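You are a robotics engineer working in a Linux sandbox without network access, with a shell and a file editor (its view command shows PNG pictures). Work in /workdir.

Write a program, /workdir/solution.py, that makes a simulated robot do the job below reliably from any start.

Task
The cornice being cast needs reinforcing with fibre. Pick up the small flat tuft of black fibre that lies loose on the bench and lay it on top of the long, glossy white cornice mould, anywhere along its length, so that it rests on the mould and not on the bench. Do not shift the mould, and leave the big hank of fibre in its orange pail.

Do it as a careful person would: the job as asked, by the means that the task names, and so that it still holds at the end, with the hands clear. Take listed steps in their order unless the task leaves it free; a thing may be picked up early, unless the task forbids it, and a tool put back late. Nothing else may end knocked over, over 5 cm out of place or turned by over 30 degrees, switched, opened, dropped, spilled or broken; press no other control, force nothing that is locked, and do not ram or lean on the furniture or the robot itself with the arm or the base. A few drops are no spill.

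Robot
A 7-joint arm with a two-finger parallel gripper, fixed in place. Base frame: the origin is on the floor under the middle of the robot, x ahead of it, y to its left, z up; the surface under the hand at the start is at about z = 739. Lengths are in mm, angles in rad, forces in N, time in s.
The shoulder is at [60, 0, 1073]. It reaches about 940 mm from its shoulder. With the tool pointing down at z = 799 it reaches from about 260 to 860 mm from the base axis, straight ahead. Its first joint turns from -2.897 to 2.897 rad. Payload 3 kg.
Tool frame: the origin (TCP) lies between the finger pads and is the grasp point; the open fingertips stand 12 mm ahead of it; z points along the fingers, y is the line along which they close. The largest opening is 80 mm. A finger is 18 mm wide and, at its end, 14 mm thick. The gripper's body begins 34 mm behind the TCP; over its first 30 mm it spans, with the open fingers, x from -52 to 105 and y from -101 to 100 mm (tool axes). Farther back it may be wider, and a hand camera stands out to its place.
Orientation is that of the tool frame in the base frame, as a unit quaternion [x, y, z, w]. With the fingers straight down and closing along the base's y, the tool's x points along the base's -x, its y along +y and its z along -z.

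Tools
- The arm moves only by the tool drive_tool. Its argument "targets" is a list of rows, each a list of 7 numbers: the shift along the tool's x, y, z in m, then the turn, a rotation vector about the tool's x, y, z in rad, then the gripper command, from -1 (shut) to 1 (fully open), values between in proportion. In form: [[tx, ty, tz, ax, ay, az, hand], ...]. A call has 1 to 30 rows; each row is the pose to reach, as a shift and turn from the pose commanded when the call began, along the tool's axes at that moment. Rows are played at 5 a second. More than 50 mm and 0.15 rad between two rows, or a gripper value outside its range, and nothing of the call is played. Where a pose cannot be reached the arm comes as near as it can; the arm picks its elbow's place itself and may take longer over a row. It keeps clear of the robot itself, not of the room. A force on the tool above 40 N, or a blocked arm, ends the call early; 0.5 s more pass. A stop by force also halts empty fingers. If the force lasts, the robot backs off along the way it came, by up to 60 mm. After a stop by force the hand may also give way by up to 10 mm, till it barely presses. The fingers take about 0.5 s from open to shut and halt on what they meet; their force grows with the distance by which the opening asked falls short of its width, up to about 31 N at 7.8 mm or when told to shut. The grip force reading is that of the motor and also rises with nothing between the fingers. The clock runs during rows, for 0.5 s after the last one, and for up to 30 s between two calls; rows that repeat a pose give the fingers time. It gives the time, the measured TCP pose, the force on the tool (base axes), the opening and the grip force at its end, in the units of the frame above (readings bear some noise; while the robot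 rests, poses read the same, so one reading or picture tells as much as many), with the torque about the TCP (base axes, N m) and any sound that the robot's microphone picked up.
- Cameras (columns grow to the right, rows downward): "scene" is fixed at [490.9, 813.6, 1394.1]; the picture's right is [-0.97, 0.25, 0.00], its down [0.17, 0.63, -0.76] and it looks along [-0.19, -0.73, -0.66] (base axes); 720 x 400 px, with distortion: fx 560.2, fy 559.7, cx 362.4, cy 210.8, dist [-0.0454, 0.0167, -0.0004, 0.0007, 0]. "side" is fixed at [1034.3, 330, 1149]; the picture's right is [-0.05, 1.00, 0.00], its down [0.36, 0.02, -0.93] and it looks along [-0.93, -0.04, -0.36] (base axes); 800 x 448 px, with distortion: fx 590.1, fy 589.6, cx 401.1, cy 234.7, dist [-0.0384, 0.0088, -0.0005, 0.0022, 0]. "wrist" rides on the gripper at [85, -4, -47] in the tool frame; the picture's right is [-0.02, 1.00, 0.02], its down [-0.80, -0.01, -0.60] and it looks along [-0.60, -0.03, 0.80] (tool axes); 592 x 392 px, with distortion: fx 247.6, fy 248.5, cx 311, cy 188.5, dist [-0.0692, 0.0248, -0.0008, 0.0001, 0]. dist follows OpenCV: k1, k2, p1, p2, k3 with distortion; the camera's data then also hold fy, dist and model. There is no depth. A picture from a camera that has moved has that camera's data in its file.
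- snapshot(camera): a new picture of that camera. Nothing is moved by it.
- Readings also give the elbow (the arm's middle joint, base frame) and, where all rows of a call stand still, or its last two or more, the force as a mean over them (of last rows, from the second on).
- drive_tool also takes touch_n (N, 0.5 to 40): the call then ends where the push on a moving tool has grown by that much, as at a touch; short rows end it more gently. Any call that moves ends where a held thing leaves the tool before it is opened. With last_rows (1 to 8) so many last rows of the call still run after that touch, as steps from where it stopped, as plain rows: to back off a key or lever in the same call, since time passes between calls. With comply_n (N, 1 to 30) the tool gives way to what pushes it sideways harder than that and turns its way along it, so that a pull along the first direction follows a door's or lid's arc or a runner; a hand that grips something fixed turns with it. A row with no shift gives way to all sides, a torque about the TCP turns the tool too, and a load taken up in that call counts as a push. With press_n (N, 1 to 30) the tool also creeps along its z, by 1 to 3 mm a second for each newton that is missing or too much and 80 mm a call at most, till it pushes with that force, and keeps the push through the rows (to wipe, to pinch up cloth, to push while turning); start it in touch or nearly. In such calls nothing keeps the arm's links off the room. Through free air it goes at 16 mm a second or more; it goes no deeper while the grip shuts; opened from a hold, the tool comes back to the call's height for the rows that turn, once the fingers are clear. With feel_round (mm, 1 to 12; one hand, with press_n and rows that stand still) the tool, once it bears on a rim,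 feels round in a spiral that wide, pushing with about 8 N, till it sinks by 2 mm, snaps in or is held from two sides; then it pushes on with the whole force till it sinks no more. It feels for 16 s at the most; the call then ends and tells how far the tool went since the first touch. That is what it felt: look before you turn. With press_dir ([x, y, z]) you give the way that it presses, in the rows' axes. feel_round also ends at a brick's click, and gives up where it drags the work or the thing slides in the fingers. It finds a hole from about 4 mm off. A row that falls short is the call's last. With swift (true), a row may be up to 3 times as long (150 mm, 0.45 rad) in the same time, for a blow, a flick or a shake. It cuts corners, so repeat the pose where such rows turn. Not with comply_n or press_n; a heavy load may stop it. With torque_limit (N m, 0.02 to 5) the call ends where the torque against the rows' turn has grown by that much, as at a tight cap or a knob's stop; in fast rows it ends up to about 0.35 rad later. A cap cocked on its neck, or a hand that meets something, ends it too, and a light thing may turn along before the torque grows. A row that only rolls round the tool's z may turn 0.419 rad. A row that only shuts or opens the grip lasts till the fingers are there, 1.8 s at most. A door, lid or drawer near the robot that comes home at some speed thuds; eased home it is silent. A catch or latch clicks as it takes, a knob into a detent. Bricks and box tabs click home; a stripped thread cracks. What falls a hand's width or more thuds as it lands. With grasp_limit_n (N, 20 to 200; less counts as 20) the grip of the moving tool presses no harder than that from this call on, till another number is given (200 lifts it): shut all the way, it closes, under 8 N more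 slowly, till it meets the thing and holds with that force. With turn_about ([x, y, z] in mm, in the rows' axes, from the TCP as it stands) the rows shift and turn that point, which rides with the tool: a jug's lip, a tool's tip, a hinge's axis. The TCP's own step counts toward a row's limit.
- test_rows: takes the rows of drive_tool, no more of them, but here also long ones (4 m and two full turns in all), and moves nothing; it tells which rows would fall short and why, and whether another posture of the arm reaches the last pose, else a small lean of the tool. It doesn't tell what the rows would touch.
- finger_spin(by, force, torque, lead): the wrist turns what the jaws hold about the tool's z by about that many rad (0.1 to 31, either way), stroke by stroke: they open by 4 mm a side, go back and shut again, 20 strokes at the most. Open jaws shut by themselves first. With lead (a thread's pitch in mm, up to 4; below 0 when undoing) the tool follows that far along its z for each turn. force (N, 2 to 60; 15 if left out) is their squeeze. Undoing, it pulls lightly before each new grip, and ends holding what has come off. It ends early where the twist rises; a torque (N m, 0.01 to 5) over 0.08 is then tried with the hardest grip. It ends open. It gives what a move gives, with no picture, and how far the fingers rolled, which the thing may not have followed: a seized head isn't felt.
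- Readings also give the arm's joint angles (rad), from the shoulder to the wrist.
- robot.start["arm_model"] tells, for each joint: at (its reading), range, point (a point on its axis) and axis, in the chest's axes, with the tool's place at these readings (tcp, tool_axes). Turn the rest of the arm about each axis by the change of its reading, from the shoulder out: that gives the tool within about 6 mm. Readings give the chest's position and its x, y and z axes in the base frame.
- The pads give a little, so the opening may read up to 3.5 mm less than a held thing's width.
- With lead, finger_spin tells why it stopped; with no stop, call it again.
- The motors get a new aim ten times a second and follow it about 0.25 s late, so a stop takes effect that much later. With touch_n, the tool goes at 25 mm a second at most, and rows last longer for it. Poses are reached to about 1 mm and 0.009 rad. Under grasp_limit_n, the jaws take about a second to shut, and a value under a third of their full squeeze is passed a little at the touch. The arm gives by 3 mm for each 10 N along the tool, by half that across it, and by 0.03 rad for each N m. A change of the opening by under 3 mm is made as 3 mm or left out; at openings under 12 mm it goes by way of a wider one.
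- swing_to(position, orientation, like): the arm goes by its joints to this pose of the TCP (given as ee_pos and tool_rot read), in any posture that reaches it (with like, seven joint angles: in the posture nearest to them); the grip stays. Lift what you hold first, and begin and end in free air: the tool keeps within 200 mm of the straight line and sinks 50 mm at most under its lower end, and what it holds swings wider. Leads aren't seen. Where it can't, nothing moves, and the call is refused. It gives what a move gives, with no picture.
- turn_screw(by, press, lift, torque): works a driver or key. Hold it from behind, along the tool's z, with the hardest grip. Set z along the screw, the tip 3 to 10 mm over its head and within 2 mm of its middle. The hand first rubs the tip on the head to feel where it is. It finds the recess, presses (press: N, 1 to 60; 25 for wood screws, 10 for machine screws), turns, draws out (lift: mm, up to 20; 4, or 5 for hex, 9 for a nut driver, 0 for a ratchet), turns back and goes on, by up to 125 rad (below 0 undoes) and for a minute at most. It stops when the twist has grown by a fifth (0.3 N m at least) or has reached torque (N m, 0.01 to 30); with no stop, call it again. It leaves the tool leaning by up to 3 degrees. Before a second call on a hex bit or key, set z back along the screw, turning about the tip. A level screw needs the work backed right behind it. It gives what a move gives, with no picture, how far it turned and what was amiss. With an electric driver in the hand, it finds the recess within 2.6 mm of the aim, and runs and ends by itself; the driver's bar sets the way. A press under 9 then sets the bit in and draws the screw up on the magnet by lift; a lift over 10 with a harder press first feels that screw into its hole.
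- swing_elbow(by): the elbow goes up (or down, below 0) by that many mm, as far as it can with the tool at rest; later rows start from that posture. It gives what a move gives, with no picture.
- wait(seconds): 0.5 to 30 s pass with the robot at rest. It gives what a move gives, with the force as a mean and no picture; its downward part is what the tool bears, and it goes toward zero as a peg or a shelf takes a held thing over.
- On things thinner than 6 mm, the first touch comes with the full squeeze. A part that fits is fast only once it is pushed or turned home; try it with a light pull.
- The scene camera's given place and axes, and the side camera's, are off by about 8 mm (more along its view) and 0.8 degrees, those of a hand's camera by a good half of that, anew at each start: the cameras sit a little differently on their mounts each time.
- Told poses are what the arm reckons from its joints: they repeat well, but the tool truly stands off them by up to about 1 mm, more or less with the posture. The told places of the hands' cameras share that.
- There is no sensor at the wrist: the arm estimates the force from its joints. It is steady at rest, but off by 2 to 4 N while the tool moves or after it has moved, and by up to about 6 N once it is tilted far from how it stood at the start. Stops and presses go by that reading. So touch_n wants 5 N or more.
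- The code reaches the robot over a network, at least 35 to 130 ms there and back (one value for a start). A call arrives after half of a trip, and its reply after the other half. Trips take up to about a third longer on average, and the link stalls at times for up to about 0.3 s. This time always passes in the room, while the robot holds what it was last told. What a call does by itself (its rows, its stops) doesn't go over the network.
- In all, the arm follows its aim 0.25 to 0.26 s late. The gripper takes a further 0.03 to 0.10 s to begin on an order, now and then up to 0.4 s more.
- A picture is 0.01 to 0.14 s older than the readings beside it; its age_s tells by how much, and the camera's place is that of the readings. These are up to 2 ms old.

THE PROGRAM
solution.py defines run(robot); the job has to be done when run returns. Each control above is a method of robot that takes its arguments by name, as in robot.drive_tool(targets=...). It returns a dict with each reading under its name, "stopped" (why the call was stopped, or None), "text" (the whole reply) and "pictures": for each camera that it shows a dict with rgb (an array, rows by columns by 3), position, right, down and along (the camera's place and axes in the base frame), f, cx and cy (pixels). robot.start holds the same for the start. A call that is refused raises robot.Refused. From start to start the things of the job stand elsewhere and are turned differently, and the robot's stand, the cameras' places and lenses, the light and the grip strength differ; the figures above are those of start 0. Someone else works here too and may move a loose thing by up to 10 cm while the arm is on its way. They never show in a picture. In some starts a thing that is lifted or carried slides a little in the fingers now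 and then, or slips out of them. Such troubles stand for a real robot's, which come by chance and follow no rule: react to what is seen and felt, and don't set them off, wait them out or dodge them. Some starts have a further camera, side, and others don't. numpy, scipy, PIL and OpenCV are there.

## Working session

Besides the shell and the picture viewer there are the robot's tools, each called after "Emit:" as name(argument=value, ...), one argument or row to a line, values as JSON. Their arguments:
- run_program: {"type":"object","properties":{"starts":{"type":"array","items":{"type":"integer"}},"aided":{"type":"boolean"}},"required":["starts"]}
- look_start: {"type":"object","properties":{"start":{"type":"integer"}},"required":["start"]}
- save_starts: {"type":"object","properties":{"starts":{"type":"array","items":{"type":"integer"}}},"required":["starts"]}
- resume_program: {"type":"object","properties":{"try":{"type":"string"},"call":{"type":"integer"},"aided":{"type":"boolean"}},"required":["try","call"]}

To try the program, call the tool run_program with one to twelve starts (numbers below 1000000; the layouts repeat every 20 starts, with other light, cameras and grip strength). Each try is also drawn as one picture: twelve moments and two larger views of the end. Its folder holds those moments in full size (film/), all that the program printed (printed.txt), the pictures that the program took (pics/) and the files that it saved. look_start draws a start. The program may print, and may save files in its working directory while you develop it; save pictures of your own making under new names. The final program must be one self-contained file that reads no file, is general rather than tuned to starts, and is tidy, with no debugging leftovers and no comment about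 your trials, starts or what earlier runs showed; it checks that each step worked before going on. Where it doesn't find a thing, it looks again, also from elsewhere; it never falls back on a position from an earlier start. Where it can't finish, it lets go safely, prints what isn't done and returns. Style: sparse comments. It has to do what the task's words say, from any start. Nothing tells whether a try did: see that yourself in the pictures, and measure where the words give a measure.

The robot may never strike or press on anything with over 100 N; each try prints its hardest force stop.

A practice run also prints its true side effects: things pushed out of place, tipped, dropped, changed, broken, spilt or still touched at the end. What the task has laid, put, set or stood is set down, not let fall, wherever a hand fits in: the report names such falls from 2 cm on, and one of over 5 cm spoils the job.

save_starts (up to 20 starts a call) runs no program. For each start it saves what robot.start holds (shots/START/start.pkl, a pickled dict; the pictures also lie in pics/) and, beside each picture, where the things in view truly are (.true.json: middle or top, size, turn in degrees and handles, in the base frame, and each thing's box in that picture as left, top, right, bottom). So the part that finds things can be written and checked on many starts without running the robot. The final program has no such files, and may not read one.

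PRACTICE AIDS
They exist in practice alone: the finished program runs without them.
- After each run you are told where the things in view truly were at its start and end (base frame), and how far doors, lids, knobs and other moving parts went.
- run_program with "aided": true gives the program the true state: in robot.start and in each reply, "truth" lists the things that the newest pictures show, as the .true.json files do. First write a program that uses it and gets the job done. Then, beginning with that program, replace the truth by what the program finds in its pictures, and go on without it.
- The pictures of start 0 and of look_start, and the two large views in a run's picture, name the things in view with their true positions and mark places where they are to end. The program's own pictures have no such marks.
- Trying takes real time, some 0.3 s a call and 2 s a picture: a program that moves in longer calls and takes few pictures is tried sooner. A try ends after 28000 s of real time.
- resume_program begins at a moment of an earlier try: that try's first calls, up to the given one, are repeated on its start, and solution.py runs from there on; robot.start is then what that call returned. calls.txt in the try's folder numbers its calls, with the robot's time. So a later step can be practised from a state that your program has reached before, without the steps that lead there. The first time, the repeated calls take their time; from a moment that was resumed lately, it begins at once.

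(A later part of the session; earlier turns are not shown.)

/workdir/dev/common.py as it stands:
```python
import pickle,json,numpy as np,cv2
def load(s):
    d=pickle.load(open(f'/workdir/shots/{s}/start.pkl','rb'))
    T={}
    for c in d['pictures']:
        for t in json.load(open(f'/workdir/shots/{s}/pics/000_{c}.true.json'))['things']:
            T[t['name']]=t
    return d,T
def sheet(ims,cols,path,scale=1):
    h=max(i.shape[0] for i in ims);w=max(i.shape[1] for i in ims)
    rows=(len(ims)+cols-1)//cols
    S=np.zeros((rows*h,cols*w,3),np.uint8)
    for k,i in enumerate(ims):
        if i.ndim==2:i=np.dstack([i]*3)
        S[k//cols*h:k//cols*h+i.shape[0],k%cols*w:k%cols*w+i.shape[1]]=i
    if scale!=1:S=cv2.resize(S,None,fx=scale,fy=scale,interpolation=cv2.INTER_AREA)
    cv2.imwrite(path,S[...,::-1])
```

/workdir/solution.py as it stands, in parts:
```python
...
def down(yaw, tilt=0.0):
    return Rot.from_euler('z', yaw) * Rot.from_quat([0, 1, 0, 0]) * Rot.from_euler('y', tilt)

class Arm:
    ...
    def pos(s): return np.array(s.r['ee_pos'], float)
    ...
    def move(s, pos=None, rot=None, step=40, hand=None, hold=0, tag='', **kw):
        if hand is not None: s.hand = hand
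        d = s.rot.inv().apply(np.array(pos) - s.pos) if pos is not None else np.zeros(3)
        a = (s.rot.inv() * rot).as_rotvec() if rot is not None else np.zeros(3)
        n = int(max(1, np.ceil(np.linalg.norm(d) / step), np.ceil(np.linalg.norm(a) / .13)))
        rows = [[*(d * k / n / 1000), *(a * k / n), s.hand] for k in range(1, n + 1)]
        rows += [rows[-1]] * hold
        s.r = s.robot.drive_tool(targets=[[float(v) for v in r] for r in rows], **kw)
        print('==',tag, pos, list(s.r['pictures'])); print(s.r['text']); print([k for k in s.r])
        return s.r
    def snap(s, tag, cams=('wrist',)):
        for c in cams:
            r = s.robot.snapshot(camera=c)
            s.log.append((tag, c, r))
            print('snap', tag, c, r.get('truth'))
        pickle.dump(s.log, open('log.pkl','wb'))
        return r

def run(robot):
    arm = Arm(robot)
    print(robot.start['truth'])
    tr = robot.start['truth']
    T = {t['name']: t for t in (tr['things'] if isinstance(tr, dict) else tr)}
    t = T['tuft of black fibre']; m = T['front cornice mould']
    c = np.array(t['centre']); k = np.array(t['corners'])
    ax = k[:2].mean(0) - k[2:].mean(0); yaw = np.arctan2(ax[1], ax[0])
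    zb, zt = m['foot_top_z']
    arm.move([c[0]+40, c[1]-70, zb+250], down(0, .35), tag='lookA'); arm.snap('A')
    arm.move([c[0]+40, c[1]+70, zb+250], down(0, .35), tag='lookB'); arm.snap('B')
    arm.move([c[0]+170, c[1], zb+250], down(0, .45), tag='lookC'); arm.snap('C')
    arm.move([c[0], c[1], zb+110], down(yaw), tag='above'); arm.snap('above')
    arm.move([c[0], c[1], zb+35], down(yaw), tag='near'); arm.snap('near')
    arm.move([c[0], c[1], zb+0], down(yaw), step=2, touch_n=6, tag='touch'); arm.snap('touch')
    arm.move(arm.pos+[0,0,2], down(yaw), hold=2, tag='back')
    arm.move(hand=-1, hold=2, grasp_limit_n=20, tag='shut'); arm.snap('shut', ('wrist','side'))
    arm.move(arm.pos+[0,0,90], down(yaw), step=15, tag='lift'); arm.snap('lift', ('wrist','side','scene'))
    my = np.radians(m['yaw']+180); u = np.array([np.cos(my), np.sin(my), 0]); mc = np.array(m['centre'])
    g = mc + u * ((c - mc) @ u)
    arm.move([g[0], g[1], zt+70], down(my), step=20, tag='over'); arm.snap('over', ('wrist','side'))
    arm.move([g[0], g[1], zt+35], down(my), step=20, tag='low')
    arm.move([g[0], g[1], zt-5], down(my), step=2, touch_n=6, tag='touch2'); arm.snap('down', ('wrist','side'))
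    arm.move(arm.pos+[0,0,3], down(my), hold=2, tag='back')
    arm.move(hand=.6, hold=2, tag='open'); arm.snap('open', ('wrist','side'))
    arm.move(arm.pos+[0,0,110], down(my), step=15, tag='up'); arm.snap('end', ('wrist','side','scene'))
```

View /workdir/dev/x.png

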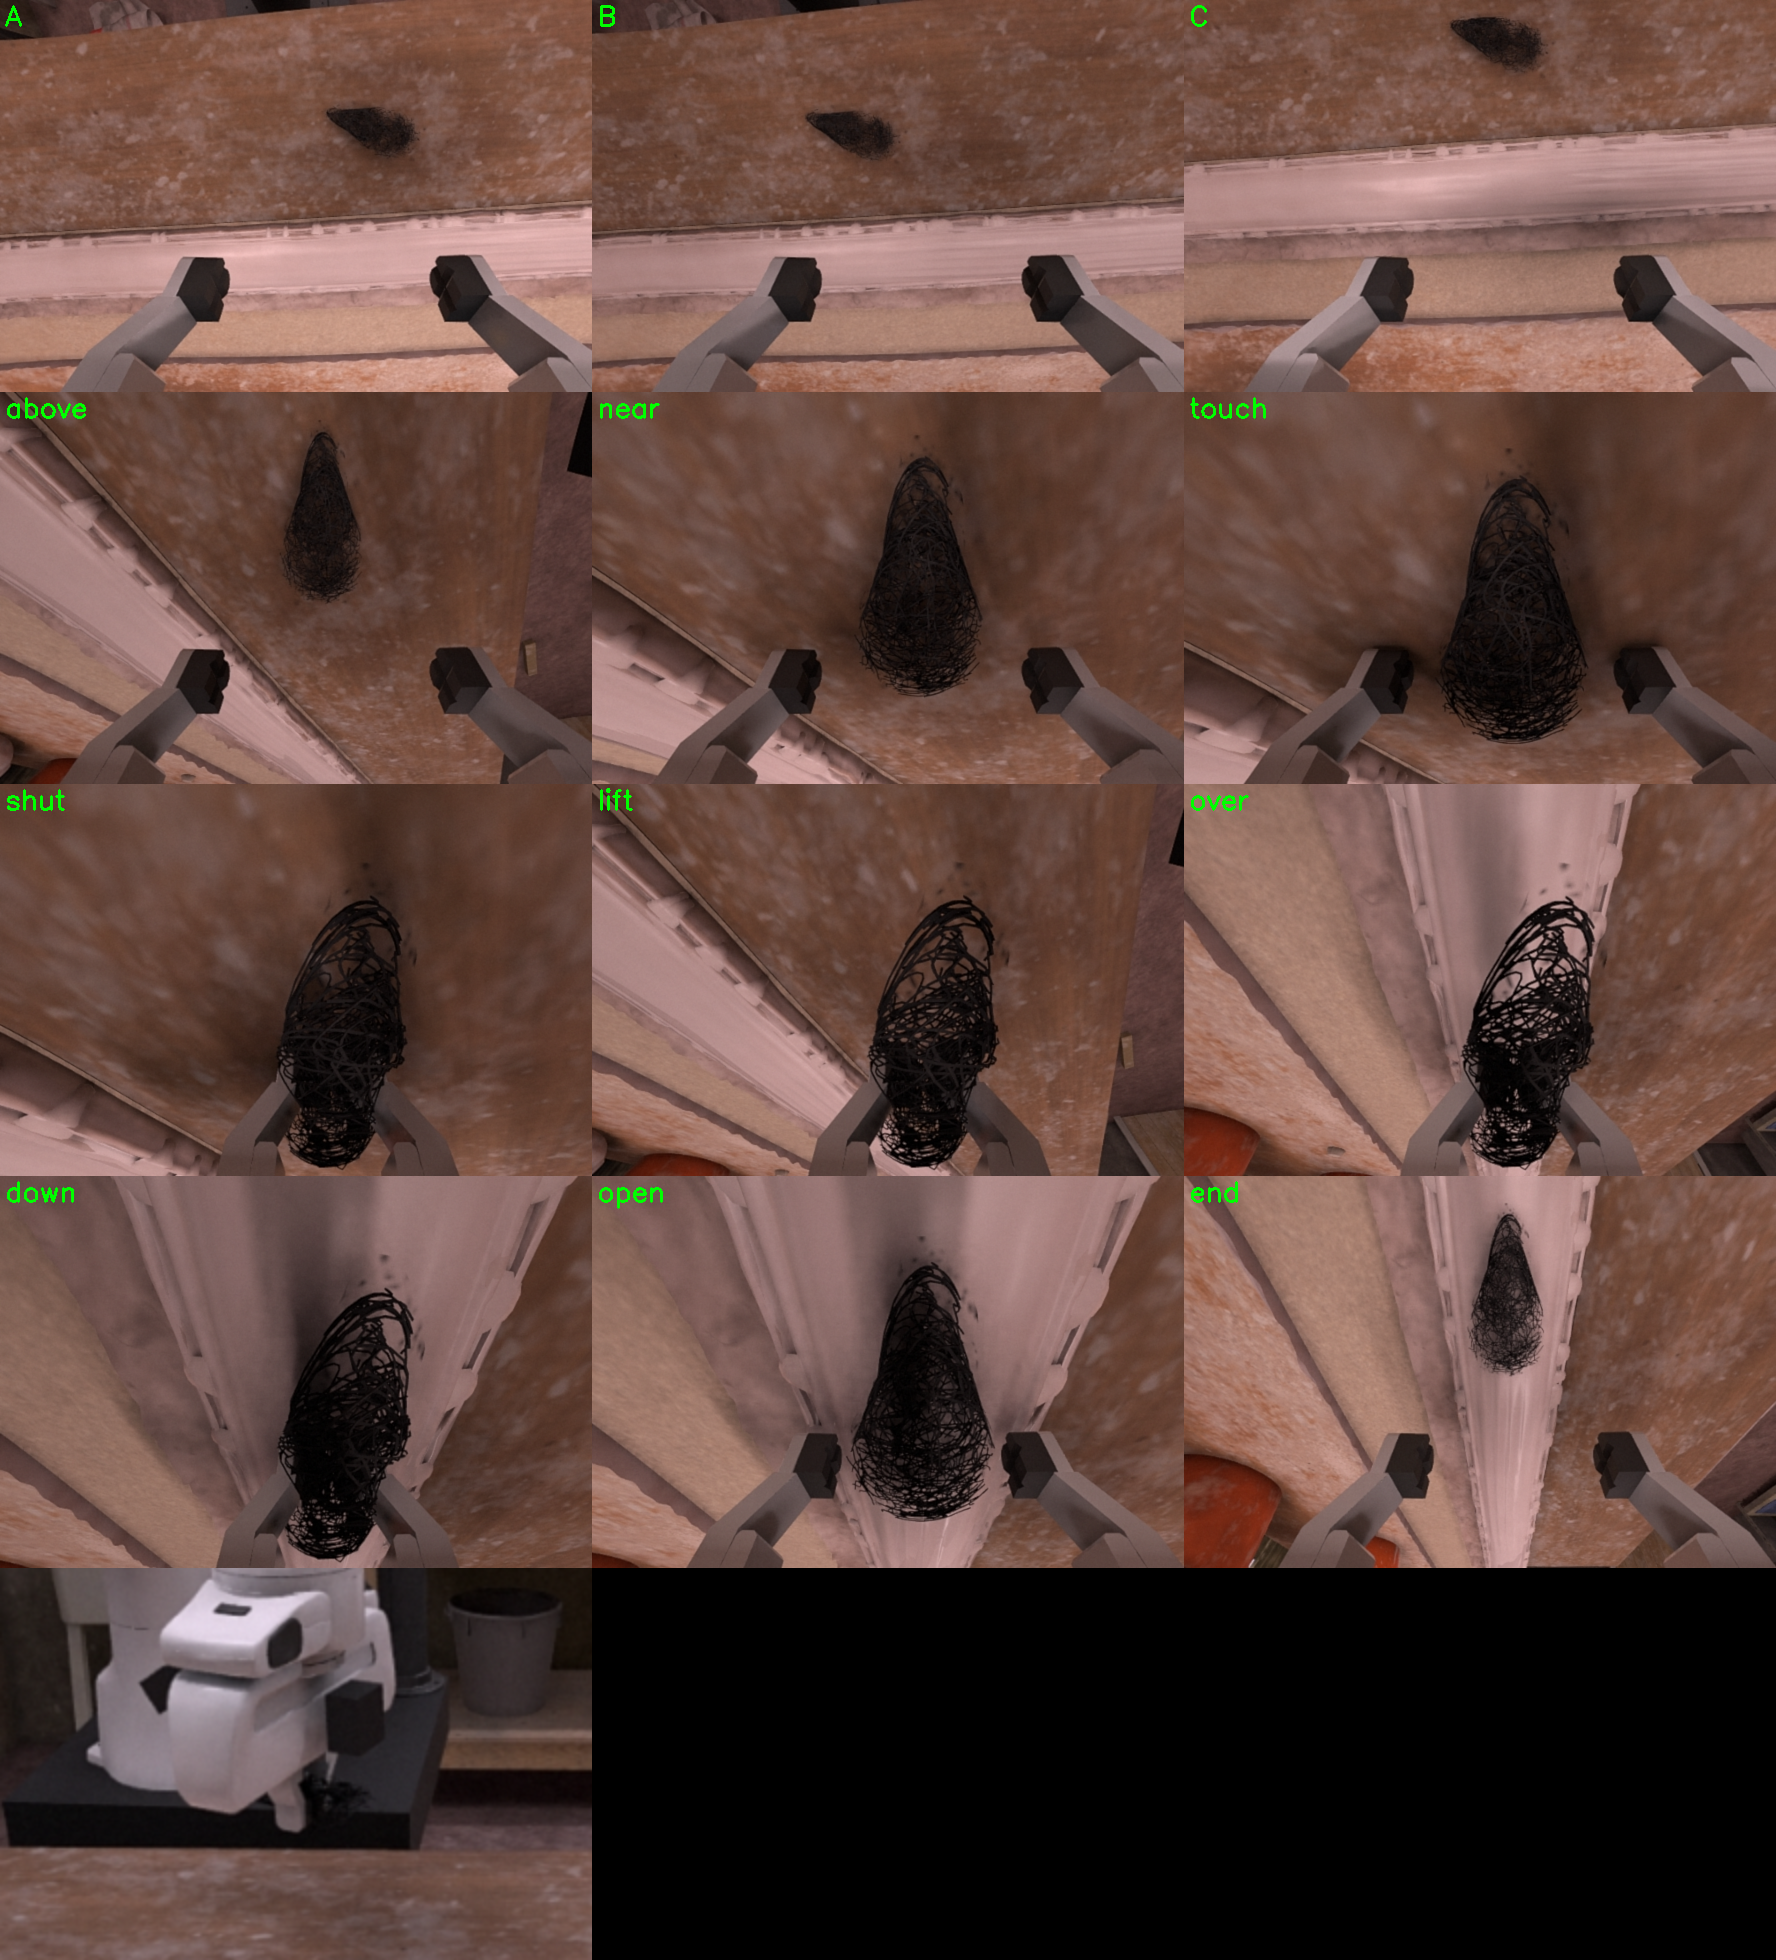

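```bash
cd /workdir; cp solution.py dev/aided1.py; python3 - <<'E'
s=open('solution.py').read()
s=s.replace("print('==',tag, pos, list(s.r['pictures'])); print(s.r['text']); print([k for k in s.r])","if tag: print('==',tag, np.round(pos), s.r['ee_pos'], s.r['tool_rot'], s.r['joint angles'], s.r['elbow'], s.r['stopped'])")
s=s[:s.index("    arm.move([c[0]+40, c[1]-70")]
s+='''
    my = np.radians(m['yaw']+180); u = np.array([np.cos(my), np.sin(my), 0]); mc = np.array(m['centre'])
    g = mc + u * ((c - mc) @ u); n = np.array([u[1], -u[0], 0])
    arm.move([g[0], g[1], zt+80], down(0), hand=-1, hold=3, grasp_limit_n=20)
    print('empty', arm.r['finger_gap'], arm.r['grip_force'])
    for o in range(-80, 130, 10):
        p = g + n*o
        arm.move([p[0], p[1], zt+20], down(0))
        arm.move([p[0], p[1], zb+5], down(0), step=2, touch_n=6)
        print('off', o, round((arm.pos-g)@n,1), 'h', round(arm.pos[2]-12-zb,1))
        arm.move([p[0], p[1], zt+20], down(0))
    arm.move([450, 50, zb+110], down(1.3), tag='r')
    for p in ([330,30],[290,20],[255,20],[230,120]):
        for h in (110, 30, 110):
            arm.move([*p, zb+h], down(1.3), tag='r')
    print(arm.r['text'])
    arm.move([500, 100, zb+110], down(1.5), tag='r')
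    arm.move([400, 100, zb+250], down(0,.45), tag='r')
    arm.move([310, 0, zb+250], down(0,.45), tag='r')
'''
open('solution.py','w').write(s)
E
```

```text
(no output)
```

Emit:
run_program(
  starts=[8],
  aided=true,
)

```text
start 8: the program ran to its end; ended at 123 s after 80 calls; force stops 0; side effects: none; picture: runs/003_start8/film.png
truly, at the start (base frame, mm): tuft of black fibre middle [346.0, 138.0, 879.0]; front cornice mould middle [523.0, 375.0, 889.0], turned -83.0 degrees
truly, at the end (base frame, mm): tuft of black fibre middle [346.0, 138.0, 879.0]; front cornice mould middle [523.0, 375.0, 889.0], turned -83.0 degrees
.806, 1.237, -0.562] [-59.0, -241.0, 1259.0] None
== r [290.  20. 981.] [290.3, 19.4, 981.1] [-0.603, 0.798, 0.001, 0.001] [0.967, -1.557, -0.976, 3.033, -0.976, 1.614, -0.419] [-63.3, -297.7, 1124.2] None
== r [290.  20. 901.] [290.2, 19.6, 971.5] [-0.607, 0.795, -0.002, -0.001] [1.054, -1.7, -1.07, 3.032, -1.089, 1.752, -0.349] [-35.0, -313.1, 1072.0] None
== r [290.  20. 981.] [290.1, 19.9, 980.4] [-0.605, 0.797, 0.0, 0.0] [1.051, -1.672, -1.026, 3.019, -1.04, 1.735, -0.353] [-37.2, -312.0, 1084.0] None
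== r [255.  20. 981.] [282.2, 20.0, 981.5] [-0.605, 0.797, -0.001, 0.0] [1.052, -1.726, -1.019, 3.035, -1.037, 1.78, -0.339] [-37.2, -311.8, 1067.1] None
== r [255.  20. 901.] [282.3, 20.1, 979.6] [-0.605, 0.797, 0.002, -0.004] [1.056, -1.717, -1.028, 3.032, -1.038, 1.778, -0.337] [-34.9, -312.1, 1069.0] None
== r [255.  20. 981.] [281.5, 20.0, 980.6] [-0.605, 0.797, 0.002, -0.004] [1.054, -1.721, -1.021, 3.033, -1.031, 1.782, -0.339] [-36.2, -312.0, 1069.0] None
== r [230. 120. 981.] [278.8, 29.1, 981.5] [-0.605, 0.797, 0.002, -0.004] [1.094, -1.724, -1.012, 3.035, -1.025, 1.785, -0.297] [-24.0, -316.1, 1068.2] None
== r [230. 120. 901.] [278.6, 31.1, 980.6] [-0.605, 0.797, 0.004, -0.008] [1.105, -1.714, -1.018, 3.032, -1.021, 1.782, -0.288] [-21.0, -316.2, 1070.9] None
== r [230. 120. 981.] [275.4, 40.6, 981.5] [-0.605, 0.797, 0.003, -0.008] [1.152, -1.724, -1.012, 3.033, -1.018, 1.792, -0.239] [-6.0, -319.9, 1067.9] None
time: 116.5
ee_pos: [275.4, 40.6, 981.5]
tool_rot: [-0.605, 0.797, 0.003, -0.008]
contact_force: [-1.7, -0.1, -1.2]
ft_torque: [-0.06, -0.16, -0.09]
finger_gap: 0.0
grip_force: 0.1
joint angles: [1.152, -1.724, -1.012, 3.033, -1.018, 1.792, -0.239]
elbow: [-6.0, -319.9, 1067.9]
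out of reach, approached as far as the arm can: row 1 (row 1: joint 2, 4 at its end (1 is at the shoulder); short by 23.0 mm and 0.017 rad)
joints allow a turn about the tool's z of: [0.175, -0.175]
chest position: [-0.2, 0.1, 1072.8]
chest axes: [[1.0, 0.0, 0.0], [0.0, 1.0, 0.0], [0.0, 0.0, 1.0]]
== r [500. 100. 981.] [500.0, 100.6, 981.4] [-0.681, 0.733, 0.0, -0.002] [1.778, -1.251, -1.342, 2.393, -1.187, 1.492, -0.447] [199.0, -271.1, 1189.8] None
== r [ 400.  100. 1121.] [399.0, 99.7, 1120.9] [0.0, 0.975, -0.001, -0.223] [1.595, -0.89, -1.051, 2.234, -0.407, 1.789, 0.862] [137.2, -217.8, 1303.9] None
== r [ 310.    0. 1121.] [310.1, -0.2, 1119.4] [-0.001, 0.975, 0.001, -0.222] [1.237, -1.192, -0.857, 2.471, -0.457, 1.976, 0.826] [29.2, -279.0, 1240.2] None
```

```bash
cd /workdir; cat runs/*_start8/printed.txt | cut -c1-330 | head -38
```

```text
[{'name': 'tuft of black fibre', 'centre': [346.0, 138.0, 879.0], 'corners': [[377.0, 191.0, 877.0], [347.0, 200.0, 877.0], [321.0, 64.0, 877.0], [331.0, 61.0, 877.0]], 'top_z': 889.0}, {'name': 'front cornice mould', 'centre': [523.0, 375.0, 889.0], 'size': [2632.0, 126.0, 35.0], 'yaw': -83.0, 'tilt': 0, 'foot_top_z': [871.0, 9
empty 0.0 0.0
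off -80 -79.9 h 0.7
off -70 -69.8 h 21.6
off -60 -59.9 h 26.2
off -50 -49.8 h 29.3
off -40 -40.5 h 31.8
off -30 -30.5 h 34.1
off -20 -19.7 h 35.3
off -10 -10.2 h 35.2
off 0 -0.0 h 34.9
off 10 9.9 h 35.2
off 20 20.4 h 35.0
off 30 30.6 h 33.8
off 40 40.6 h 31.5
off 50 50.9 h 28.4
off 60 60.1 h 25.5
off 70 69.8 h 21.8
off 80 80.5 h 8.2
off 90 90.3 h 8.3
off 100 100.0 h 8.2
off 110 110.0 h 8.0
off 120 120.0 h 0.5
== r [450.  50. 981.] [450.3, 50.7, 981.5] [-0.606, 0.795, 0.001, -0.001] [0.412, -0.349, -0.291, 2.679, -0.134, 0.805, -1.072] [39.0, -35.2, 1397.1] None
== r [330.  30. 981.] [329.8, 30.6, 980.9] [-0.604, 0.797, 0.0, 0.001] [0.323, -0.841, -0.257, 3.021, -0.232, 0.955, -1.012] [-105.9, -77.9, 1342.9] None
== r [330.  30. 901.] [329.7, 30.3, 903.4] [-0.605, 0.796, 0.001, -0.001] [0.913, -0.902, -1.108, 3.032, -1.033, 0.956, -0.508] [-19.1, -223.3, 1297.8] None
== r [330.  30. 981.] [329.9, 30.5, 981.4] [-0.604, 0.797, 0.001, 0.001] [0.878, -1.121, -0.862, 2.964, -0.806, 1.237, -0.562] [-59.0, -241.0, 1259.0] None
== r [290.  20. 981.] [290.3, 19.4, 981.1] [-0.603, 0.798, 0.001, 0.001] [0.967, -1.557, -0.976, 3.033, -0.976, 1.614, -0.419] [-63.3, -297.7, 1124.2] None
== r [290.  20. 901.] [290.2, 19.6, 971.5] [-0.607, 0.795, -0.002, -0.001] [1.054, -1.7, -1.07, 3.032, -1.089, 1.752, -0.349] [-35.0, -313.1, 1072.0] None
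== r [290.  20. 981.] [290.1, 19.9, 980.4] [-0.605, 0.797, 0.0, 0.0] [1.051, -1.672, -1.026, 3.019, -1.04, 1.735, -0.353] [-37.2, -312.0, 1084.0] None
== r [255.  20. 981.] [282.2, 20.0, 981.5] [-0.605, 0.797, -0.001, 0.0] [1.052, -1.726, -1.019, 3.035, -1.037, 1.78, -0.339] [-37.2, -311.8, 1067.1] None
== r [255.  20. 901.] [282.3, 20.1, 979.6] [-0.605, 0.797, 0.002, -0.004] [1.056, -1.717, -1.028, 3.032, -1.038, 1.778, -0.337] [-34.9, -312.1, 1069.0] None
== r [255.  20. 981.] [281.5, 20.0, 980.6] [-0.605, 0.797, 0.002, -0.004] [1.054, -1.721, -1.021, 3.033, -1.031, 1.782, -0.339] [-36.2, -312.0, 1069.0] None
== r [230. 120. 981.] [278.8, 29.1, 981.5] [-0.605, 0.797, 0.002, -0.004] [1.094, -1.724, -1.012, 3.035, -1.025, 1.785, -0.297] [-24.0, -316.1, 1068.2] None
== r [230. 120. 901.] [278.6, 31.1, 980.6] [-0.605, 0.797, 0.004, -0.008] [1.105, -1.714, -1.018, 3.032, -1.021, 1.782, -0.288] [-21.0, -316.2, 1070.9] None
== r [230. 120. 981.] [275.4, 40.6, 981.5] [-0.605, 0.797, 0.003, -0.008] [1.152, -1.724, -1.012, 3.033, -1.018, 1.792, -0.239] [-6.0, -319.9, 1067.9] None
time: 116.5
ee_pos: [275.4, 40.6, 981.5]
```

```bash
cd /workdir; python3 - <<'E'
s=open('solution.py').read()
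s=s[:s.index("    arm.move([g[0], g[1], zt+80]")]
s=s.replace("            print('snap', tag, c, r.get('truth'))\n","")
s+='''
    z0=arm.pos[2]
    arm.log.append(('start','all',robot.start))
    arm.move([c[0]+50, c[1]-60, z0], down(0, .45)); arm.snap('A'); arm.log[-1][2].update({k:v for k,v in arm.r.items() if k not in('pictures','truth')})
    arm.move([c[0]+50, c[1]+60, z0], down(0, .45)); arm.snap('B'); arm.log[-1][2].update({k:v for k,v in arm.r.items() if k not in('pictures','truth')})
    arm.move([g[0]+55, g[1], zb+230], down(0, .45)); arm.snap('C'); arm.log[-1][2].update({k:v for k,v in arm.r.items() if k not in('pictures','truth')})
    pickle.dump(arm.log, open('log.pkl','wb'))
'''
open('solution.py','w').write(s)
E
```

```text
(no output)
```

Emit:
run_program(
  starts=[1,3,4,5,6,7,8,10,14,15,16,18],
  aided=true,
)

```text
start 1: the program ran to its end; ended at 5 s after 6 calls; force stops 0; side effects: none; picture: runs/004_start1/film.png
truly, at the start (base frame, mm): tuft of black fibre middle [392.0, -62.0, 779.0]; front cornice mould middle [551.0, 148.0, 788.0], turned -84.0 degrees
truly, at the end (base frame, mm): tuft of black fibre middle [392.0, -62.0, 779.0]; front cornice mould middle [551.0, 148.0, 788.0], turned -84.0 degrees
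[{'name': 'tuft of black fibre', 'centre': [392.0, -62.0, 779.0], 'corners': [[420.0, -14.0, 777.0], [393.0, -7.0, 777.0], [368.0, -127.0, 778.0], [377.0, -130.0, 778.0]], 'top_z': 788.0}, {'name': 'front cornice mould', 'centre': [551.0, 148.0, 788.0], 'size': [2346.0, 112.0, 31.0], 'yaw': -84.0, 'tilt': 0, 'foot_top_z': [772.0, 803.0]}]

start 3: the program ran to its end; ended at 7 s after 6 calls; force stops 0; side effects: none; picture: runs/004_start3/film.png
truly, at the start (base frame, mm): tuft of black fibre middle [417.0, 90.0, 750.0]; front cornice mould middle [604.0, 260.0, 759.0], turned -94.0 degrees
truly, at the end (base frame, mm): tuft of black fibre middle [417.0, 90.0, 750.0]; front cornice mould middle [604.0, 260.0, 759.0], turned -94.0 degrees
[{'name': 'tuft of black fibre', 'centre': [417.0, 90.0, 750.0], 'corners': [[452.0, 130.0, 749.0], [427.0, 142.0, 749.0], [384.0, 33.0, 749.0], [392.0, 29.0, 749.0]], 'top_z': 759.0}, {'name': 'front cornice mould', 'centre': [604.0, 260.0, 759.0], 'size': [2246.0, 108.0, 29.0], 'yaw': -94.0, 'tilt': 0, 'foot_top_z': [744.0, 773.0]}]

start 4: the program ran to its end; ended at 6 s after 6 calls; force stops 0; side effects: none; picture: runs/004_start4/film.png
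truly, at the start (base frame, mm): tuft of black fibre middle [336.0, 131.0, 758.0]; front cornice mould middle [496.0, 329.0, 767.0], turned -85.0 degrees
truly, at the end (base frame, mm): tuft of black fibre middle [336.0, 131.0, 758.0]; front cornice mould middle [496.0, 329.0, 767.0], turned -85.0 degrees
[{'name': 'tuft of black fibre', 'centre': [336.0, 131.0, 758.0], 'corners': [[364.0, 176.0, 756.0], [338.0, 184.0, 756.0], [311.0, 68.0, 757.0], [320.0, 66.0, 757.0]], 'top_z': 767.0}, {'name': 'front cornice mould', 'centre': [496.0, 329.0, 767.0], 'size': [2267.0, 109.0, 30.0], 'yaw': -85.0, 'tilt': 0, 'foot_top_z': [752.0, 781.0]}]

start 5: the program ran to its end; ended at 6 s after 6 calls; force stops 0; side effects: none; picture: runs/004_start5/film.png
truly, at the start (base frame, mm): tuft of black fibre middle [371.0, 112.0, 860.0]; front cornice mould middle [586.0, 309.0, 870.0], turned -94.0 degrees
truly, at the end (base frame, mm): tuft of black fibre middle [371.0, 112.0, 860.0]; front cornice mould middle [586.0, 309.0, 870.0], turned -94.0 degrees
[{'name': 'tuft of black fibre', 'centre': [371.0, 112.0, 860.0], 'corners': [[411.0, 159.0, 858.0], [383.0, 172.0, 858.0], [333.0, 46.0, 859.0], [342.0, 42.0, 859.0]], 'top_z': 870.0}, {'name': 'front cornice mould', 'centre': [586.0, 309.0, 870.0], 'size': [2590.0, 124.0, 34.0], 'yaw': -94.0, 'tilt': 0, 'foot_top_z': [853.0, 887.0]}]

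start 6: the program ran to its end; ended at 5 s after 6 calls; force stops 0; side effects: none; picture: runs/004_start6/film.png
truly, at the start (base frame, mm): tuft of black fibre middle [351.0, 104.0, 756.0]; front cornice mould middle [509.0, 307.0, 764.0], turned -84.0 degrees
truly, at the end (base frame, mm): tuft of black fibre middle [351.0, 104.0, 756.0]; front cornice mould middle [509.0, 307.0, 764.0], turned -84.0 degrees
[{'name': 'tuft of black fibre', 'centre': [351.0, 104.0, 756.0], 'corners': [[378.0, 151.0, 754.0], [352.0, 158.0, 754.0], [327.0, 41.0, 754.0], [336.0, 38.0, 755.0]], 'top_z': 764.0}, {'name': 'front cornice mould', 'centre': [509.0, 307.0, 764.0], 'size': [2291.0, 110.0, 30.0], 'yaw': -84.0, 'tilt': 0, 'foot_top_z': [749.0, 779.0]}]

start 7: the program ran to its end; ended at 5 s after 6 calls; force stops 0; side effects: none; picture: runs/004_start7/film.png
truly, at the start (base frame, mm): tuft of black fibre middle [352.0, 147.0, 861.0]; front cornice mould middle [530.0, 413.0, 871.0], turned -84.0 degrees
truly, at the end (base frame, mm): tuft of black fibre middle [352.0, 147.0, 861.0]; front cornice mould middle [530.0, 413.0, 871.0], turned -84.0 degrees
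[{'name': 'tuft of black fibre', 'centre': [352.0, 147.0, 861.0], 'corners': [[383.0, 200.0, 859.0], [353.0, 209.0, 859.0], [325.0, 75.0, 860.0], [335.0, 72.0, 860.0]], 'top_z': 871.0}, {'name': 'front cornice mould', 'centre': [530.0, 413.0, 871.0], 'size': [2617.0, 125.0, 34.0], 'yaw': -84.0, 'tilt': 0, 'foot_top_z': [854.0, 888.0]}]

start 8: the program ran to its end; ended at 6 s after 6 calls; force stops 0; side effects: none; picture: runs/004_start8/film.png
truly, at the start (base frame, mm): tuft of black fibre middle [346.0, 138.0, 879.0]; front cornice mould middle [523.0, 375.0, 889.0], turned -83.0 degrees
truly, at the end (base frame, mm): tuft of black fibre middle [346.0, 138.0, 879.0]; front cornice mould middle [523.0, 375.0, 889.0], turned -83.0 degrees
[{'name': 'tuft of black fibre', 'centre': [346.0, 138.0, 879.0], 'corners': [[377.0, 191.0, 877.0], [347.0, 200.0, 877.0], [321.0, 64.0, 877.0], [331.0, 61.0, 877.0]], 'top_z': 889.0}, {'name': 'front cornice mould', 'centre': [523.0, 375.0, 889.0], 'size': [2632.0, 126.0, 35.0], 'yaw': -83.0, 'tilt': 0, 'foot_top_z': [871.0, 906.0]}]

start 10: the program ran to its end; ended at 5 s after 6 calls; force stops 0; side effects: none; picture: runs/004_start10/film.png
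truly, at the start (base frame, mm): tuft of black fibre middle [347.0, 77.0, 762.0]; front cornice mould middle [542.0, 242.0, 771.0], turned -96.0 degrees
truly, at the end (base frame, mm): tuft of black fibre middle [347.0, 77.0, 762.0]; front cornice mould middle [542.0, 242.0, 771.0], turned -96.0 degrees
[{'name': 'tuft of black fibre', 'centre': [347.0, 77.0, 762.0], 'corners': [[383.0, 116.0, 761.0], [359.0, 129.0, 761.0], [310.0, 20.0, 761.0], [318.0, 16.0, 761.0]], 'top_z': 771.0}, {'name': 'front cornice mould', 'centre': [542.0, 242.0, 771.0], 'size': [2278.0, 109.0, 30.0], 'yaw': -96.0, 'tilt': 0, 'foot_top_z': [756.0, 786.0]}]

start 14: the program ran to its end; ended at 5 s after 6 calls; force stops 0; side effects: none; picture: runs/004_start14/film.png
truly, at the start (base frame, mm): tuft of black fibre middle [367.0, 115.0, 782.0]; front cornice mould middle [568.0, 287.0, 791.0], turned -96.0 degrees
truly, at the end (base frame, mm): tuft of black fibre middle [367.0, 115.0, 782.0]; front cornice mould middle [568.0, 287.0, 791.0], turned -96.0 degrees
[{'name': 'tuft of black fibre', 'centre': [367.0, 115.0, 782.0], 'corners': [[404.0, 156.0, 780.0], [380.0, 169.0, 780.0], [330.0, 56.0, 781.0], [339.0, 52.0, 781.0]], 'top_z': 791.0}, {'name': 'front cornice mould', 'centre': [568.0, 287.0, 791.0], 'size': [2348.0, 113.0, 31.0], 'yaw': -96.0, 'tilt': 0, 'foot_top_z': [775.0, 806.0]}]

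start 15: the program ran to its end; ended at 6 s after 6 calls; force stops 0; side effects: none; picture: runs/004_start15/film.png
truly, at the start (base frame, mm): tuft of black fibre middle [356.0, 68.0, 837.0]; front cornice mould middle [571.0, 252.0, 847.0], turned -96.0 degrees
truly, at the end (base frame, mm): tuft of black fibre middle [356.0, 68.0, 837.0]; front cornice mould middle [571.0, 252.0, 847.0], turned -96.0 degrees
[{'name': 'tuft of black fibre', 'centre': [356.0, 68.0, 837.0], 'corners': [[396.0, 112.0, 835.0], [370.0, 126.0, 835.0], [317.0, 5.0, 836.0], [326.0, 0.0, 836.0]], 'top_z': 847.0}, {'name': 'front cornice mould', 'centre': [571.0, 252.0, 847.0], 'size': [2514.0, 121.0, 33.0], 'yaw': -96.0, 'tilt': 0, 'foot_top_z': [830.0, 863.0]}]

start 16: the program ran to its end; ended at 5 s after 6 calls; force stops 0; side effects: none; picture: runs/004_start16/film.png
truly, at the start (base frame, mm): tuft of black fibre middle [351.0, 157.0, 747.0]; front cornice mould middle [510.0, 358.0, 756.0], turned -85.0 degrees
truly, at the end (base frame, mm): tuft of black fibre middle [351.0, 157.0, 747.0]; front cornice mould middle [510.0, 358.0, 756.0], turned -85.0 degrees
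[{'name': 'tuft of black fibre', 'centre': [351.0, 157.0, 747.0], 'corners': [[379.0, 203.0, 746.0], [353.0, 211.0, 746.0], [327.0, 94.0, 746.0], [335.0, 92.0, 746.0]], 'top_z': 756.0}, {'name': 'front cornice mould', 'centre': [510.0, 358.0, 756.0], 'size': [2281.0, 109.0, 30.0], 'yaw': -85.0, 'tilt': 0, 'foot_top_z': [741.0, 771.0]}]

start 18: the program ran to its end; ended at 5 s after 6 calls; force stops 0; side effects: none; picture: runs/004_start18/film.png
truly, at the start (base frame, mm): tuft of black fibre middle [356.0, 26.0, 844.0]; front cornice mould middle [551.0, 239.0, 854.0], turned -89.0 degrees
truly, at the end (base frame, mm): tuft of black fibre middle [356.0, 26.0, 844.0]; front cornice mould middle [551.0, 239.0, 854.0], turned -89.0 degrees
[{'name': 'tuft of black fibre', 'centre': [356.0, 26.0, 844.0], 'corners': [[391.0, 75.0, 843.0], [362.0, 86.0, 843.0], [324.0, -43.0, 843.0], [334.0, -47.0, 843.0]], 'top_z': 854.0}, {'name': 'front cornice mould', 'centre': [551.0, 239.0, 854.0], 'size': [2570.0, 123.0, 34.0], 'yaw': -89.0, 'tilt': 0, 'foot_top_z': [837.0, 871.0]}]
```

```bash
cd /workdir/dev; cat > percep.py <<'E'
"""Lay the loose tuft of black fibre on top of the white cornice mould."""
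from dataclasses import dataclass

import cv2
import numpy as np
from scipy import ndimage
from scipy.spatial.transform import Rotation

TIP = 12.0          # fingertips ahead of the TCP, mm
FULL_GAP = 80.0
CELL = 2.0          # mm per cell of a plan view
TUFT_MIDDLE = 8.0   # height of the tuft's outline over what it lies on
MOULD_RIM = 20.0    # rough height of the mould's long edges over the bench


def heading(angle):
    return np.array([np.cos(angle), np.sin(angle)])


def at_height(xy, z):
    xy = np.asarray(xy, float)
    return np.concatenate([xy, np.full(xy.shape[:-1] + (1,), z)], -1)


class View:
    """A picture with its camera; hand is (position, rotation, gap) for the wrist camera."""

    def __init__(self, picture, hand=None):
        self.rgb = np.asarray(picture["rgb"], np.float32)
        self.origin = np.array(picture["position"], float)
        self.axes = np.array([picture[k] for k in ("right", "down", "along")], float)
        self.focal = np.array([picture["f"], picture.get("fy", picture["f"])])
        self.middle = np.array([picture["cx"], picture["cy"]])
        self.dist = np.array(picture.get("dist", np.zeros(5)), float)
        self.hand = hand

    def project(self, points):
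        """Pixels of base-frame points, and which of them are in sight."""
        local = (points - self.origin) @ self.axes.T
        depth = np.maximum(local[..., 2], 1.0)
        x, y = local[..., 0] / depth, local[..., 1] / depth
        r2 = x * x + y * y
        k1, k2, p1, p2, k3 = self.dist
        gain = 1 + r2 * (k1 + r2 * (k2 + r2 * k3))
        bent = np.stack([x * gain + 2 * p1 * x * y + p2 * (r2 + 2 * x * x),
                         y * gain + 2 * p2 * x * y + p1 * (r2 + 2 * y * y)], -1)
        pixels = bent * self.focal + self.middle
        last = np.array(self.rgb.shape[1::-1]) - 1
        seen = (local[..., 2] > 20) & (r2 < 3) & ((pixels >= 0) & (pixels <= last)).all(-1)
        if self.hand is not None:
            seen &= ~self.behind_hand(points)
        return np.clip(pixels, 0, last).astype(np.float32), seen

    def behind_hand(self, points):
        position, rotation, gap = self.hand
        eye = (self.origin - position) @ rotation.as_matrix()
        rays = (points - self.origin) @ rotation.as_matrix()
        # Where each line of sight crosses the plane of the fingers.
        cross = eye + rays * (eye[0] / np.maximum(-rays[..., :1], 1e-3))
        beside = np.abs(cross[..., 1]) > gap / 2 - 9
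        return (cross[..., 2] < -20) | (beside & (cross[..., 2] < 28))

    def sample(self, points):
        pixels, seen = self.project(points)
        return cv2.remap(self.rgb, pixels, None, cv2.INTER_LINEAR), seen


def grid(centre, half):
    steps = np.arange(-half, half + 1, CELL)
    return np.stack(np.meshgrid(steps, steps, indexing="ij"), -1) + centre[:2]


def smooth(values, seen, sigma_mm):
    def blur(image):
        return cv2.GaussianBlur(image.astype(np.float32), (0, 0), sigma_mm / CELL)
    return blur(values * seen) / np.maximum(blur(seen), 1e-3)


def match_height(first, second, centre, low, high):
    """Height of the level surface round centre whose pattern agrees in two views."""
    cells = grid(centre, 110)

    def pattern(view, z):
        rgb, seen = view.sample(at_height(cells, z))
        level = np.log(rgb.mean(-1) + 5)
        return np.tanh((smooth(level, seen, 2) - smooth(level, seen, 10)) / 0.05), seen

    def agreement(z):
        (a, seen_a), (b, seen_b) = pattern(first, z), pattern(second, z)
        both = seen_a & seen_b
        return np.corrcoef(a[both], b[both])[0, 1] if both.mean() > 0.3 else 0.0

    rough = max(np.arange(low, high, 6.0), key=agreement)
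    best = max(np.arange(rough - 5, rough + 6), key=agreement)
    return best if agreement(best) > 0.4 else None


@dataclass
class Tuft:
    centre: np.ndarray
    yaw: float
    length: float
    width: float
    cells: np.ndarray
    whole: bool
    oddness: float


def see_tuft(view, surface, centre, half):
    """The dark, tuft-sized patch on a lighter ground that fits best, or None."""
    cells = grid(centre, half)
    rgb, seen = view.sample(at_height(cells, surface + TUFT_MIDDLE))
    level = smooth(rgb.max(-1), seen, 2.5) * seen
    ground = cv2.morphologyEx(level, cv2.MORPH_CLOSE, np.ones((45, 45), np.uint8))
    shade = level / np.maximum(ground, 1)
    dark = ndimage.binary_opening(seen & (shade < 0.62), iterations=2)
    labels, _ = ndimage.label(dark)
    found = []
    for number, box in enumerate(ndimage.find_objects(labels), 1):
        box = tuple(slice(max(s.start - 12, 0), s.stop + 12) for s in box)
        patch = ndimage.binary_fill_holes(labels[box] == number)
        if not 1200 < patch.sum() * CELL ** 2 < 14000:
            continue
        points = cells[box][patch]
        axes = np.linalg.eigh(np.cov(points.T))[1]
        width, length = np.ptp(points @ axes, axis=0)
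        away = ndimage.distance_transform_edt(~patch) * CELL
        ring = (away > 8) & (away < 22) & seen[box]
        if not (55 < length < 220 and 20 < width < 100 and ring.sum() > 100):
            continue
        darkness = np.median(level[box][patch]) / max(np.percentile(level[box][ring], 20), 1)
        filled = len(points) * CELL ** 2 / cv2.contourArea(cv2.convexHull(np.float32(points)))
        if darkness > 0.65 or filled < 0.7:
            continue
        whole = bool(seen[box][away < 5].all())
        oddness = darkness + abs(np.log(length / 130)) + abs(np.log(width / 55)) + (not whole) / 2
        found.append(Tuft(points.mean(0), np.arctan2(axes[1, 1], axes[0, 1]),
                          length, width, points, whole, oddness))
    return min(found, key=lambda tuft: tuft.oddness, default=None)


@dataclass
class Mould:
    point: np.ndarray
    yaw: float
    width: float

    @property
    def across(self):
        return heading(self.yaw - np.pi / 2)

    def offset(self, xy):
        return (xy - self.point) @ self.across

    def nearest(self, xy):
        return xy - self.offset(xy) * self.across


def see_mould(view, bench, centre, half):
    """The straight band that is whiter than both of its sides, or None."""
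    cells = grid(centre, half)
    rgb, seen = view.sample(at_height(cells, bench + MOULD_RIM))
    inner = ndimage.binary_erosion(seen, iterations=4)
    if inner.sum() < 3000:
        return None
    white = np.log(smooth(rgb[..., 2], seen, 2) + 10)
    points, values = cells[inner] - centre[:2], white[inner]
    slopes = np.tanh(np.stack(np.gradient(white), -1)[inner] / 0.1)

    def lanes(yaw):
        return np.rint((points @ heading(yaw - np.pi / 2) + 1.5 * half) / CELL).astype(int)

    def straightness(yaw):
        return np.square(np.bincount(lanes(yaw), slopes @ heading(yaw - np.pi / 2))).sum()

    yaw = max(np.radians(np.arange(0.75, 180, 1.5)), key=straightness)
    yaw = max(yaw + np.radians(np.arange(-1.4, 1.5, 0.2)), key=straightness)
    lane = lanes(yaw)
    full = np.flatnonzero(np.bincount(lane) * CELL > 120)
    if len(full) < 60:
        return None
    profile = np.full(lane.max() + 1, np.nan)
    profile[full] = ndimage.median(values, lane, full)

    best, band = 0.12, None
    for a in range(full[0] + 8, full[-1]):
        for b in range(a + int(85 / CELL), min(a + int(150 / CELL), full[-1] - 8)):
            rise = profile[a:a + 8].mean() - profile[a - 8:a].mean()
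            fall = profile[b - 8:b].mean() - profile[b:b + 8].mean()
            if not (rise > 0.04 and fall > 0.04):
                continue
            dullness = np.nanmax(profile) - profile[a + 6:b - 6].mean()
            score = 2 * np.sqrt(min(rise, 0.5) * min(fall, 0.5)) - dullness
            if score > best:
                best, band = score, (a, b)
    global DBG; DBG = (profile, best)
    if band is None:
        return None
    middle = (sum(band) - 1) / 2 * CELL - 1.5 * half
    return Mould(centre[:2] + middle * heading(yaw - np.pi / 2), yaw, (band[1] - band[0]) * CELL)
E
cat > t1.py <<'E'
from common import *
import percep,time,glob
from percep import *
def hand(r): return (np.array(r['ee_pos']),Rotation.from_quat(r['tool_rot']),r['finger_gap'])
def terr(t,T):
    if t is None: return 'NONE'
    tt=T['tuft of black fibre'];k=np.array(tt['corners']);ax=k[:2].mean(0)-k[2:].mean(0)
    return f"{np.round(t.centre-tt['centre'][:2])} a{(np.degrees(t.yaw-np.arctan2(ax[1],ax[0]))+90)%180-90:.0f} {t.length:.0f}x{t.width:.0f} w{int(t.whole)} o{t.oddness:.2f}"
def merr(m,T):
    if m is None: return 'NONE'
    mm=T['front cornice mould'];M=Mould(np.array(mm['centre'][:2]),np.radians(mm['yaw']+180),mm['size'][1])
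    return f"off {M.offset(m.point):.0f} a{np.degrees(m.yaw-M.yaw):.1f} dw{m.width-M.width:.0f} s{percep.DBG[1]:.2f}"
if __name__=='__main__':
  for s in range(20):
    d,T=load(s); out=[]
    for c,p in d['pictures'].items():
        t0=time.time()
        v=View(p,hand(d) if c=='wrist' else None)
        out.append(c+' '+terr(see_tuft(v,d['ee_pos'][2]-265,np.array([480,0.]),500),T))
    print(s,' | '.join(out),round(time.time()-t0,2))
  ims=[]
  for f in sorted(glob.glob('../runs/004_*/log.pkl')):
    s=int(f.split('start')[1].split('/')[0]); d,T=load(s)
    L={t:View(r['pictures']['wrist'],hand(r)) for t,c,r in pickle.load(open(f,'rb'))}
    c=np.array(T['tuft of black fibre']['centre']); zb=T['front cornice mould']['foot_top_z'][0]; z0=d['ee_pos'][2]
    t0=time.time(); z=match_height(L['A'],L['B'],c,z0-450,z0-100); t1=time.time()
    print(s,'dz',z and round(z-zb,1),terr(see_tuft(L['B'],z,c,300),T),'|',merr(see_mould(L['B'],z,c,340),T),'|',merr(see_mould(L['C'],z,L['C'].origin,200),T),round(t1-t0,2),round(time.time()-t1,2))
    rgb,seen=L['C'].sample(at_height(grid(L['C'].origin,200),z+20))
    im=np.zeros((201,330,3),np.uint8); im[:,:201]=rgb*(.5+.5*seen[...,None])
    p=percep.DBG[0][50:251]
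    for i,v in enumerate(p):
        if np.isfinite(v): cv2.line(im,(201,i),(int(325+(v-np.nanmax(p))*120),i),(200,200,200))
    ims.append(im)
  sheet(ims,4,'x.png',1.25)
E
python3 t1.py
```

```text
0 scene [ 9. 24.] a0 109x49 w1 o0.65 | wrist [-11.   6.] a3 109x54 w1 o0.55 | side [ 6. -6.] a-9 113x63 w1 o0.64 0.05
1 scene [-35. -18.] a-3 125x58 w1 o0.44 | wrist [21. 22.] a-1 143x65 w1 o0.56 | side [-13.  53.] a8 144x63 w1 o0.56 0.07
2 scene [35.  2.] a-3 112x62 w1 o0.63 | wrist [-4. -8.] a3 117x55 w1 o0.46 | side [6. 6.] a0 125x55 w1 o0.37 0.05
3 scene [-64. -16.] a-5 123x61 w1 o0.53 | wrist [ 32. -64.] a5 133x74 w1 o0.67 | side [-21.  60.] a8 130x60 w1 o0.46 0.05
4 scene [-9. 13.] a-3 114x56 w1 o0.52 | wrist [591. 115.] a37 148x50 w0 o1.36 | side [-8.  7.] a7 126x56 w1 o0.40 0.07
5 scene [-1. -6.] a-3 131x63 w1 o0.51 | wrist [ 3. -4.] a3 130x67 w1 o0.56 | side [-13. -11.] a1 125x98 w1 o1.00 0.05
6 scene [ 7. -2.] a-1 115x64 w1 o0.63 | wrist [  5. -16.] a2 115x53 w1 o0.49 | side [-15.   6.] a13 117x73 w1 o0.73 0.05
7 scene [ 26. -12.] a-2 130x66 w1 o0.53 | wrist [-3.  2.] a-1 125x60 w1 o0.48 | side [-28.  42.] a6 124x71 w1 o0.65 0.06
8 scene [36. 15.] a-2 122x59 w1 o0.47 | wrist [-25.  46.] a4 116x56 w1 o0.48 | side [ 42. 122.] a-2 137x52 w1 o0.39 0.05
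9 scene [-33. -10.] a-1 120x64 w1 o0.61 | wrist [-301.   69.] a-79 187x85 w0 o1.79 | side [-14. -59.] a-1 135x57 w1 o0.41 0.05
10 scene [-12.  15.] a-4 114x60 w1 o0.59 | wrist [ 520. -266.] a5 147x63 w0 o1.40 | side [  6. -15.] a8 118x67 w1 o0.67 0.04
11 scene [26. 19.] a-3 111x56 w1 o0.57 | wrist [ -4. -26.] a1 102x45 w0 o1.28 | side [-307. -234.] a80 90x51 w1 o0.82 0.05
12 scene [-29. -44.] a-3 130x60 w1 o0.44 | wrist [  6. -52.] a1 138x67 w1 o0.60 | side [ 30. -82.] a7 136x71 w1 o0.65 0.05
13 scene [-12. -19.] a-2 137x64 w1 o0.54 | wrist [ 6. -9.] a-1 142x65 w1 o0.60 | side [-48. -15.] a-11 142x80 w1 o0.82 0.05
14 scene [ 307. -399.] a33 129x62 w1 o0.52 | wrist [-2. -2.] a-0 142x66 w1 o0.63 | side [ 18. 100.] a7 168x66 w1 o0.77 0.05
15 scene [38. -9.] a-1 116x60 w1 o0.57 | wrist [-3. -1.] a-1 112x52 w1 o0.57 | side [60. 63.] a-10 132x58 w1 o0.38 0.05
16 scene [-3. -3.] a3 113x61 w1 o0.59 | wrist [ 538. -264.] a30 134x73 w1 o0.95 | side [ -1. -12.] a-10 122x68 w1 o0.62 0.05
17 scene [-36. -26.] a-4 132x64 w1 o0.57 | wrist [7. 3.] a-2 149x67 w1 o0.72 | side [ 46. -97.] a10 147x84 w1 o0.90 0.05
18 scene [ -8. -11.] a1 135x59 w1 o0.45 | wrist NONE | side [18. 15.] a-6 133x60 w1 o0.45 0.05
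19 scene [4. 8.] a-2 121x58 w1 o0.51 | wrist [ -2. -10.] a-2 113x53 w1 o0.60 | side [ 21. -12.] a-4 118x75 w1 o0.81 0.09
1 dz 3.6 [-2. -2.] a-1 116x55 w1 o0.46 | off -5 a-0.2 dw-4 s0.56 | off 0 a-0.2 dw-4 s0.75 0.51 0.45
10 dz 3.8 [-6. -6.] a1 113x52 w1 o0.58 | off -8 a-0.4 dw-1 s0.73 | off -5 a-0.4 dw-5 s0.87 0.37 0.23
14 dz 13.1 [-5. -2.] a0 117x55 w1 o0.49 | off -5 a0.5 dw-1 s0.46 | off -7 a0.5 dw-5 s0.66 0.22 0.2
15 dz 0.1 [-2. -4.] a-1 125x59 w1 o0.49 | off -3 a-0.4 dw-3 s0.62 | off -2 a-0.2 dw-5 s0.80 0.26 0.24
16 dz 7.4 [ 1. -4.] a-0 111x53 w1 o0.57 | off -2 a0.0 dw-3 s0.55 | off 1 a0.2 dw-3 s0.69 0.25 0.23
18 dz 0.2 [-3. -1.] a-1 128x57 w1 o0.42 | off -1 a-0.0 dw-5 s0.64 | off -3 a0.2 dw-3 s0.76 0.24 0.28
3 dz 9.1 [-0. -3.] a1 110x51 w1 o0.62 | off -9 a0.2 dw-14 s0.38 | off -2 a0.0 dw-2 s0.78 0.25 0.22
4 dz -9.7 [ 1. -7.] a-1 112x52 w1 o0.60 | off -2 a-0.4 dw-5 s0.47 | off -1 a-0.4 dw-7 s0.61 0.24 0.24
5 dz -0.5 [1. 0.] a-0 128x59 w1 o0.49 | off 0 a0.0 dw-4 s0.64 | off 1 a0.0 dw-4 s0.76 0.25 0.24
6 dz -6.6 [ 2. -6.] a-0 113x51 w1 o0.59 | off -1 a-0.6 dw-2 s0.54 | off 1 a-0.6 dw-6 s0.68 0.28 0.29
7 dz 8.5 [ 4. -2.] a-1 131x60 w1 o0.48 | off 5 a-1.0 dw1 s0.81 | off 2 a-0.8 dw-3 s0.91 0.37 0.31
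8 dz 1.6 [-0. -3.] a-0 134x61 w1 o0.50 | off -2 a0.6 dw-2 s0.79 | off -3 a0.6 dw-4 s0.92 0.31 0.27
```

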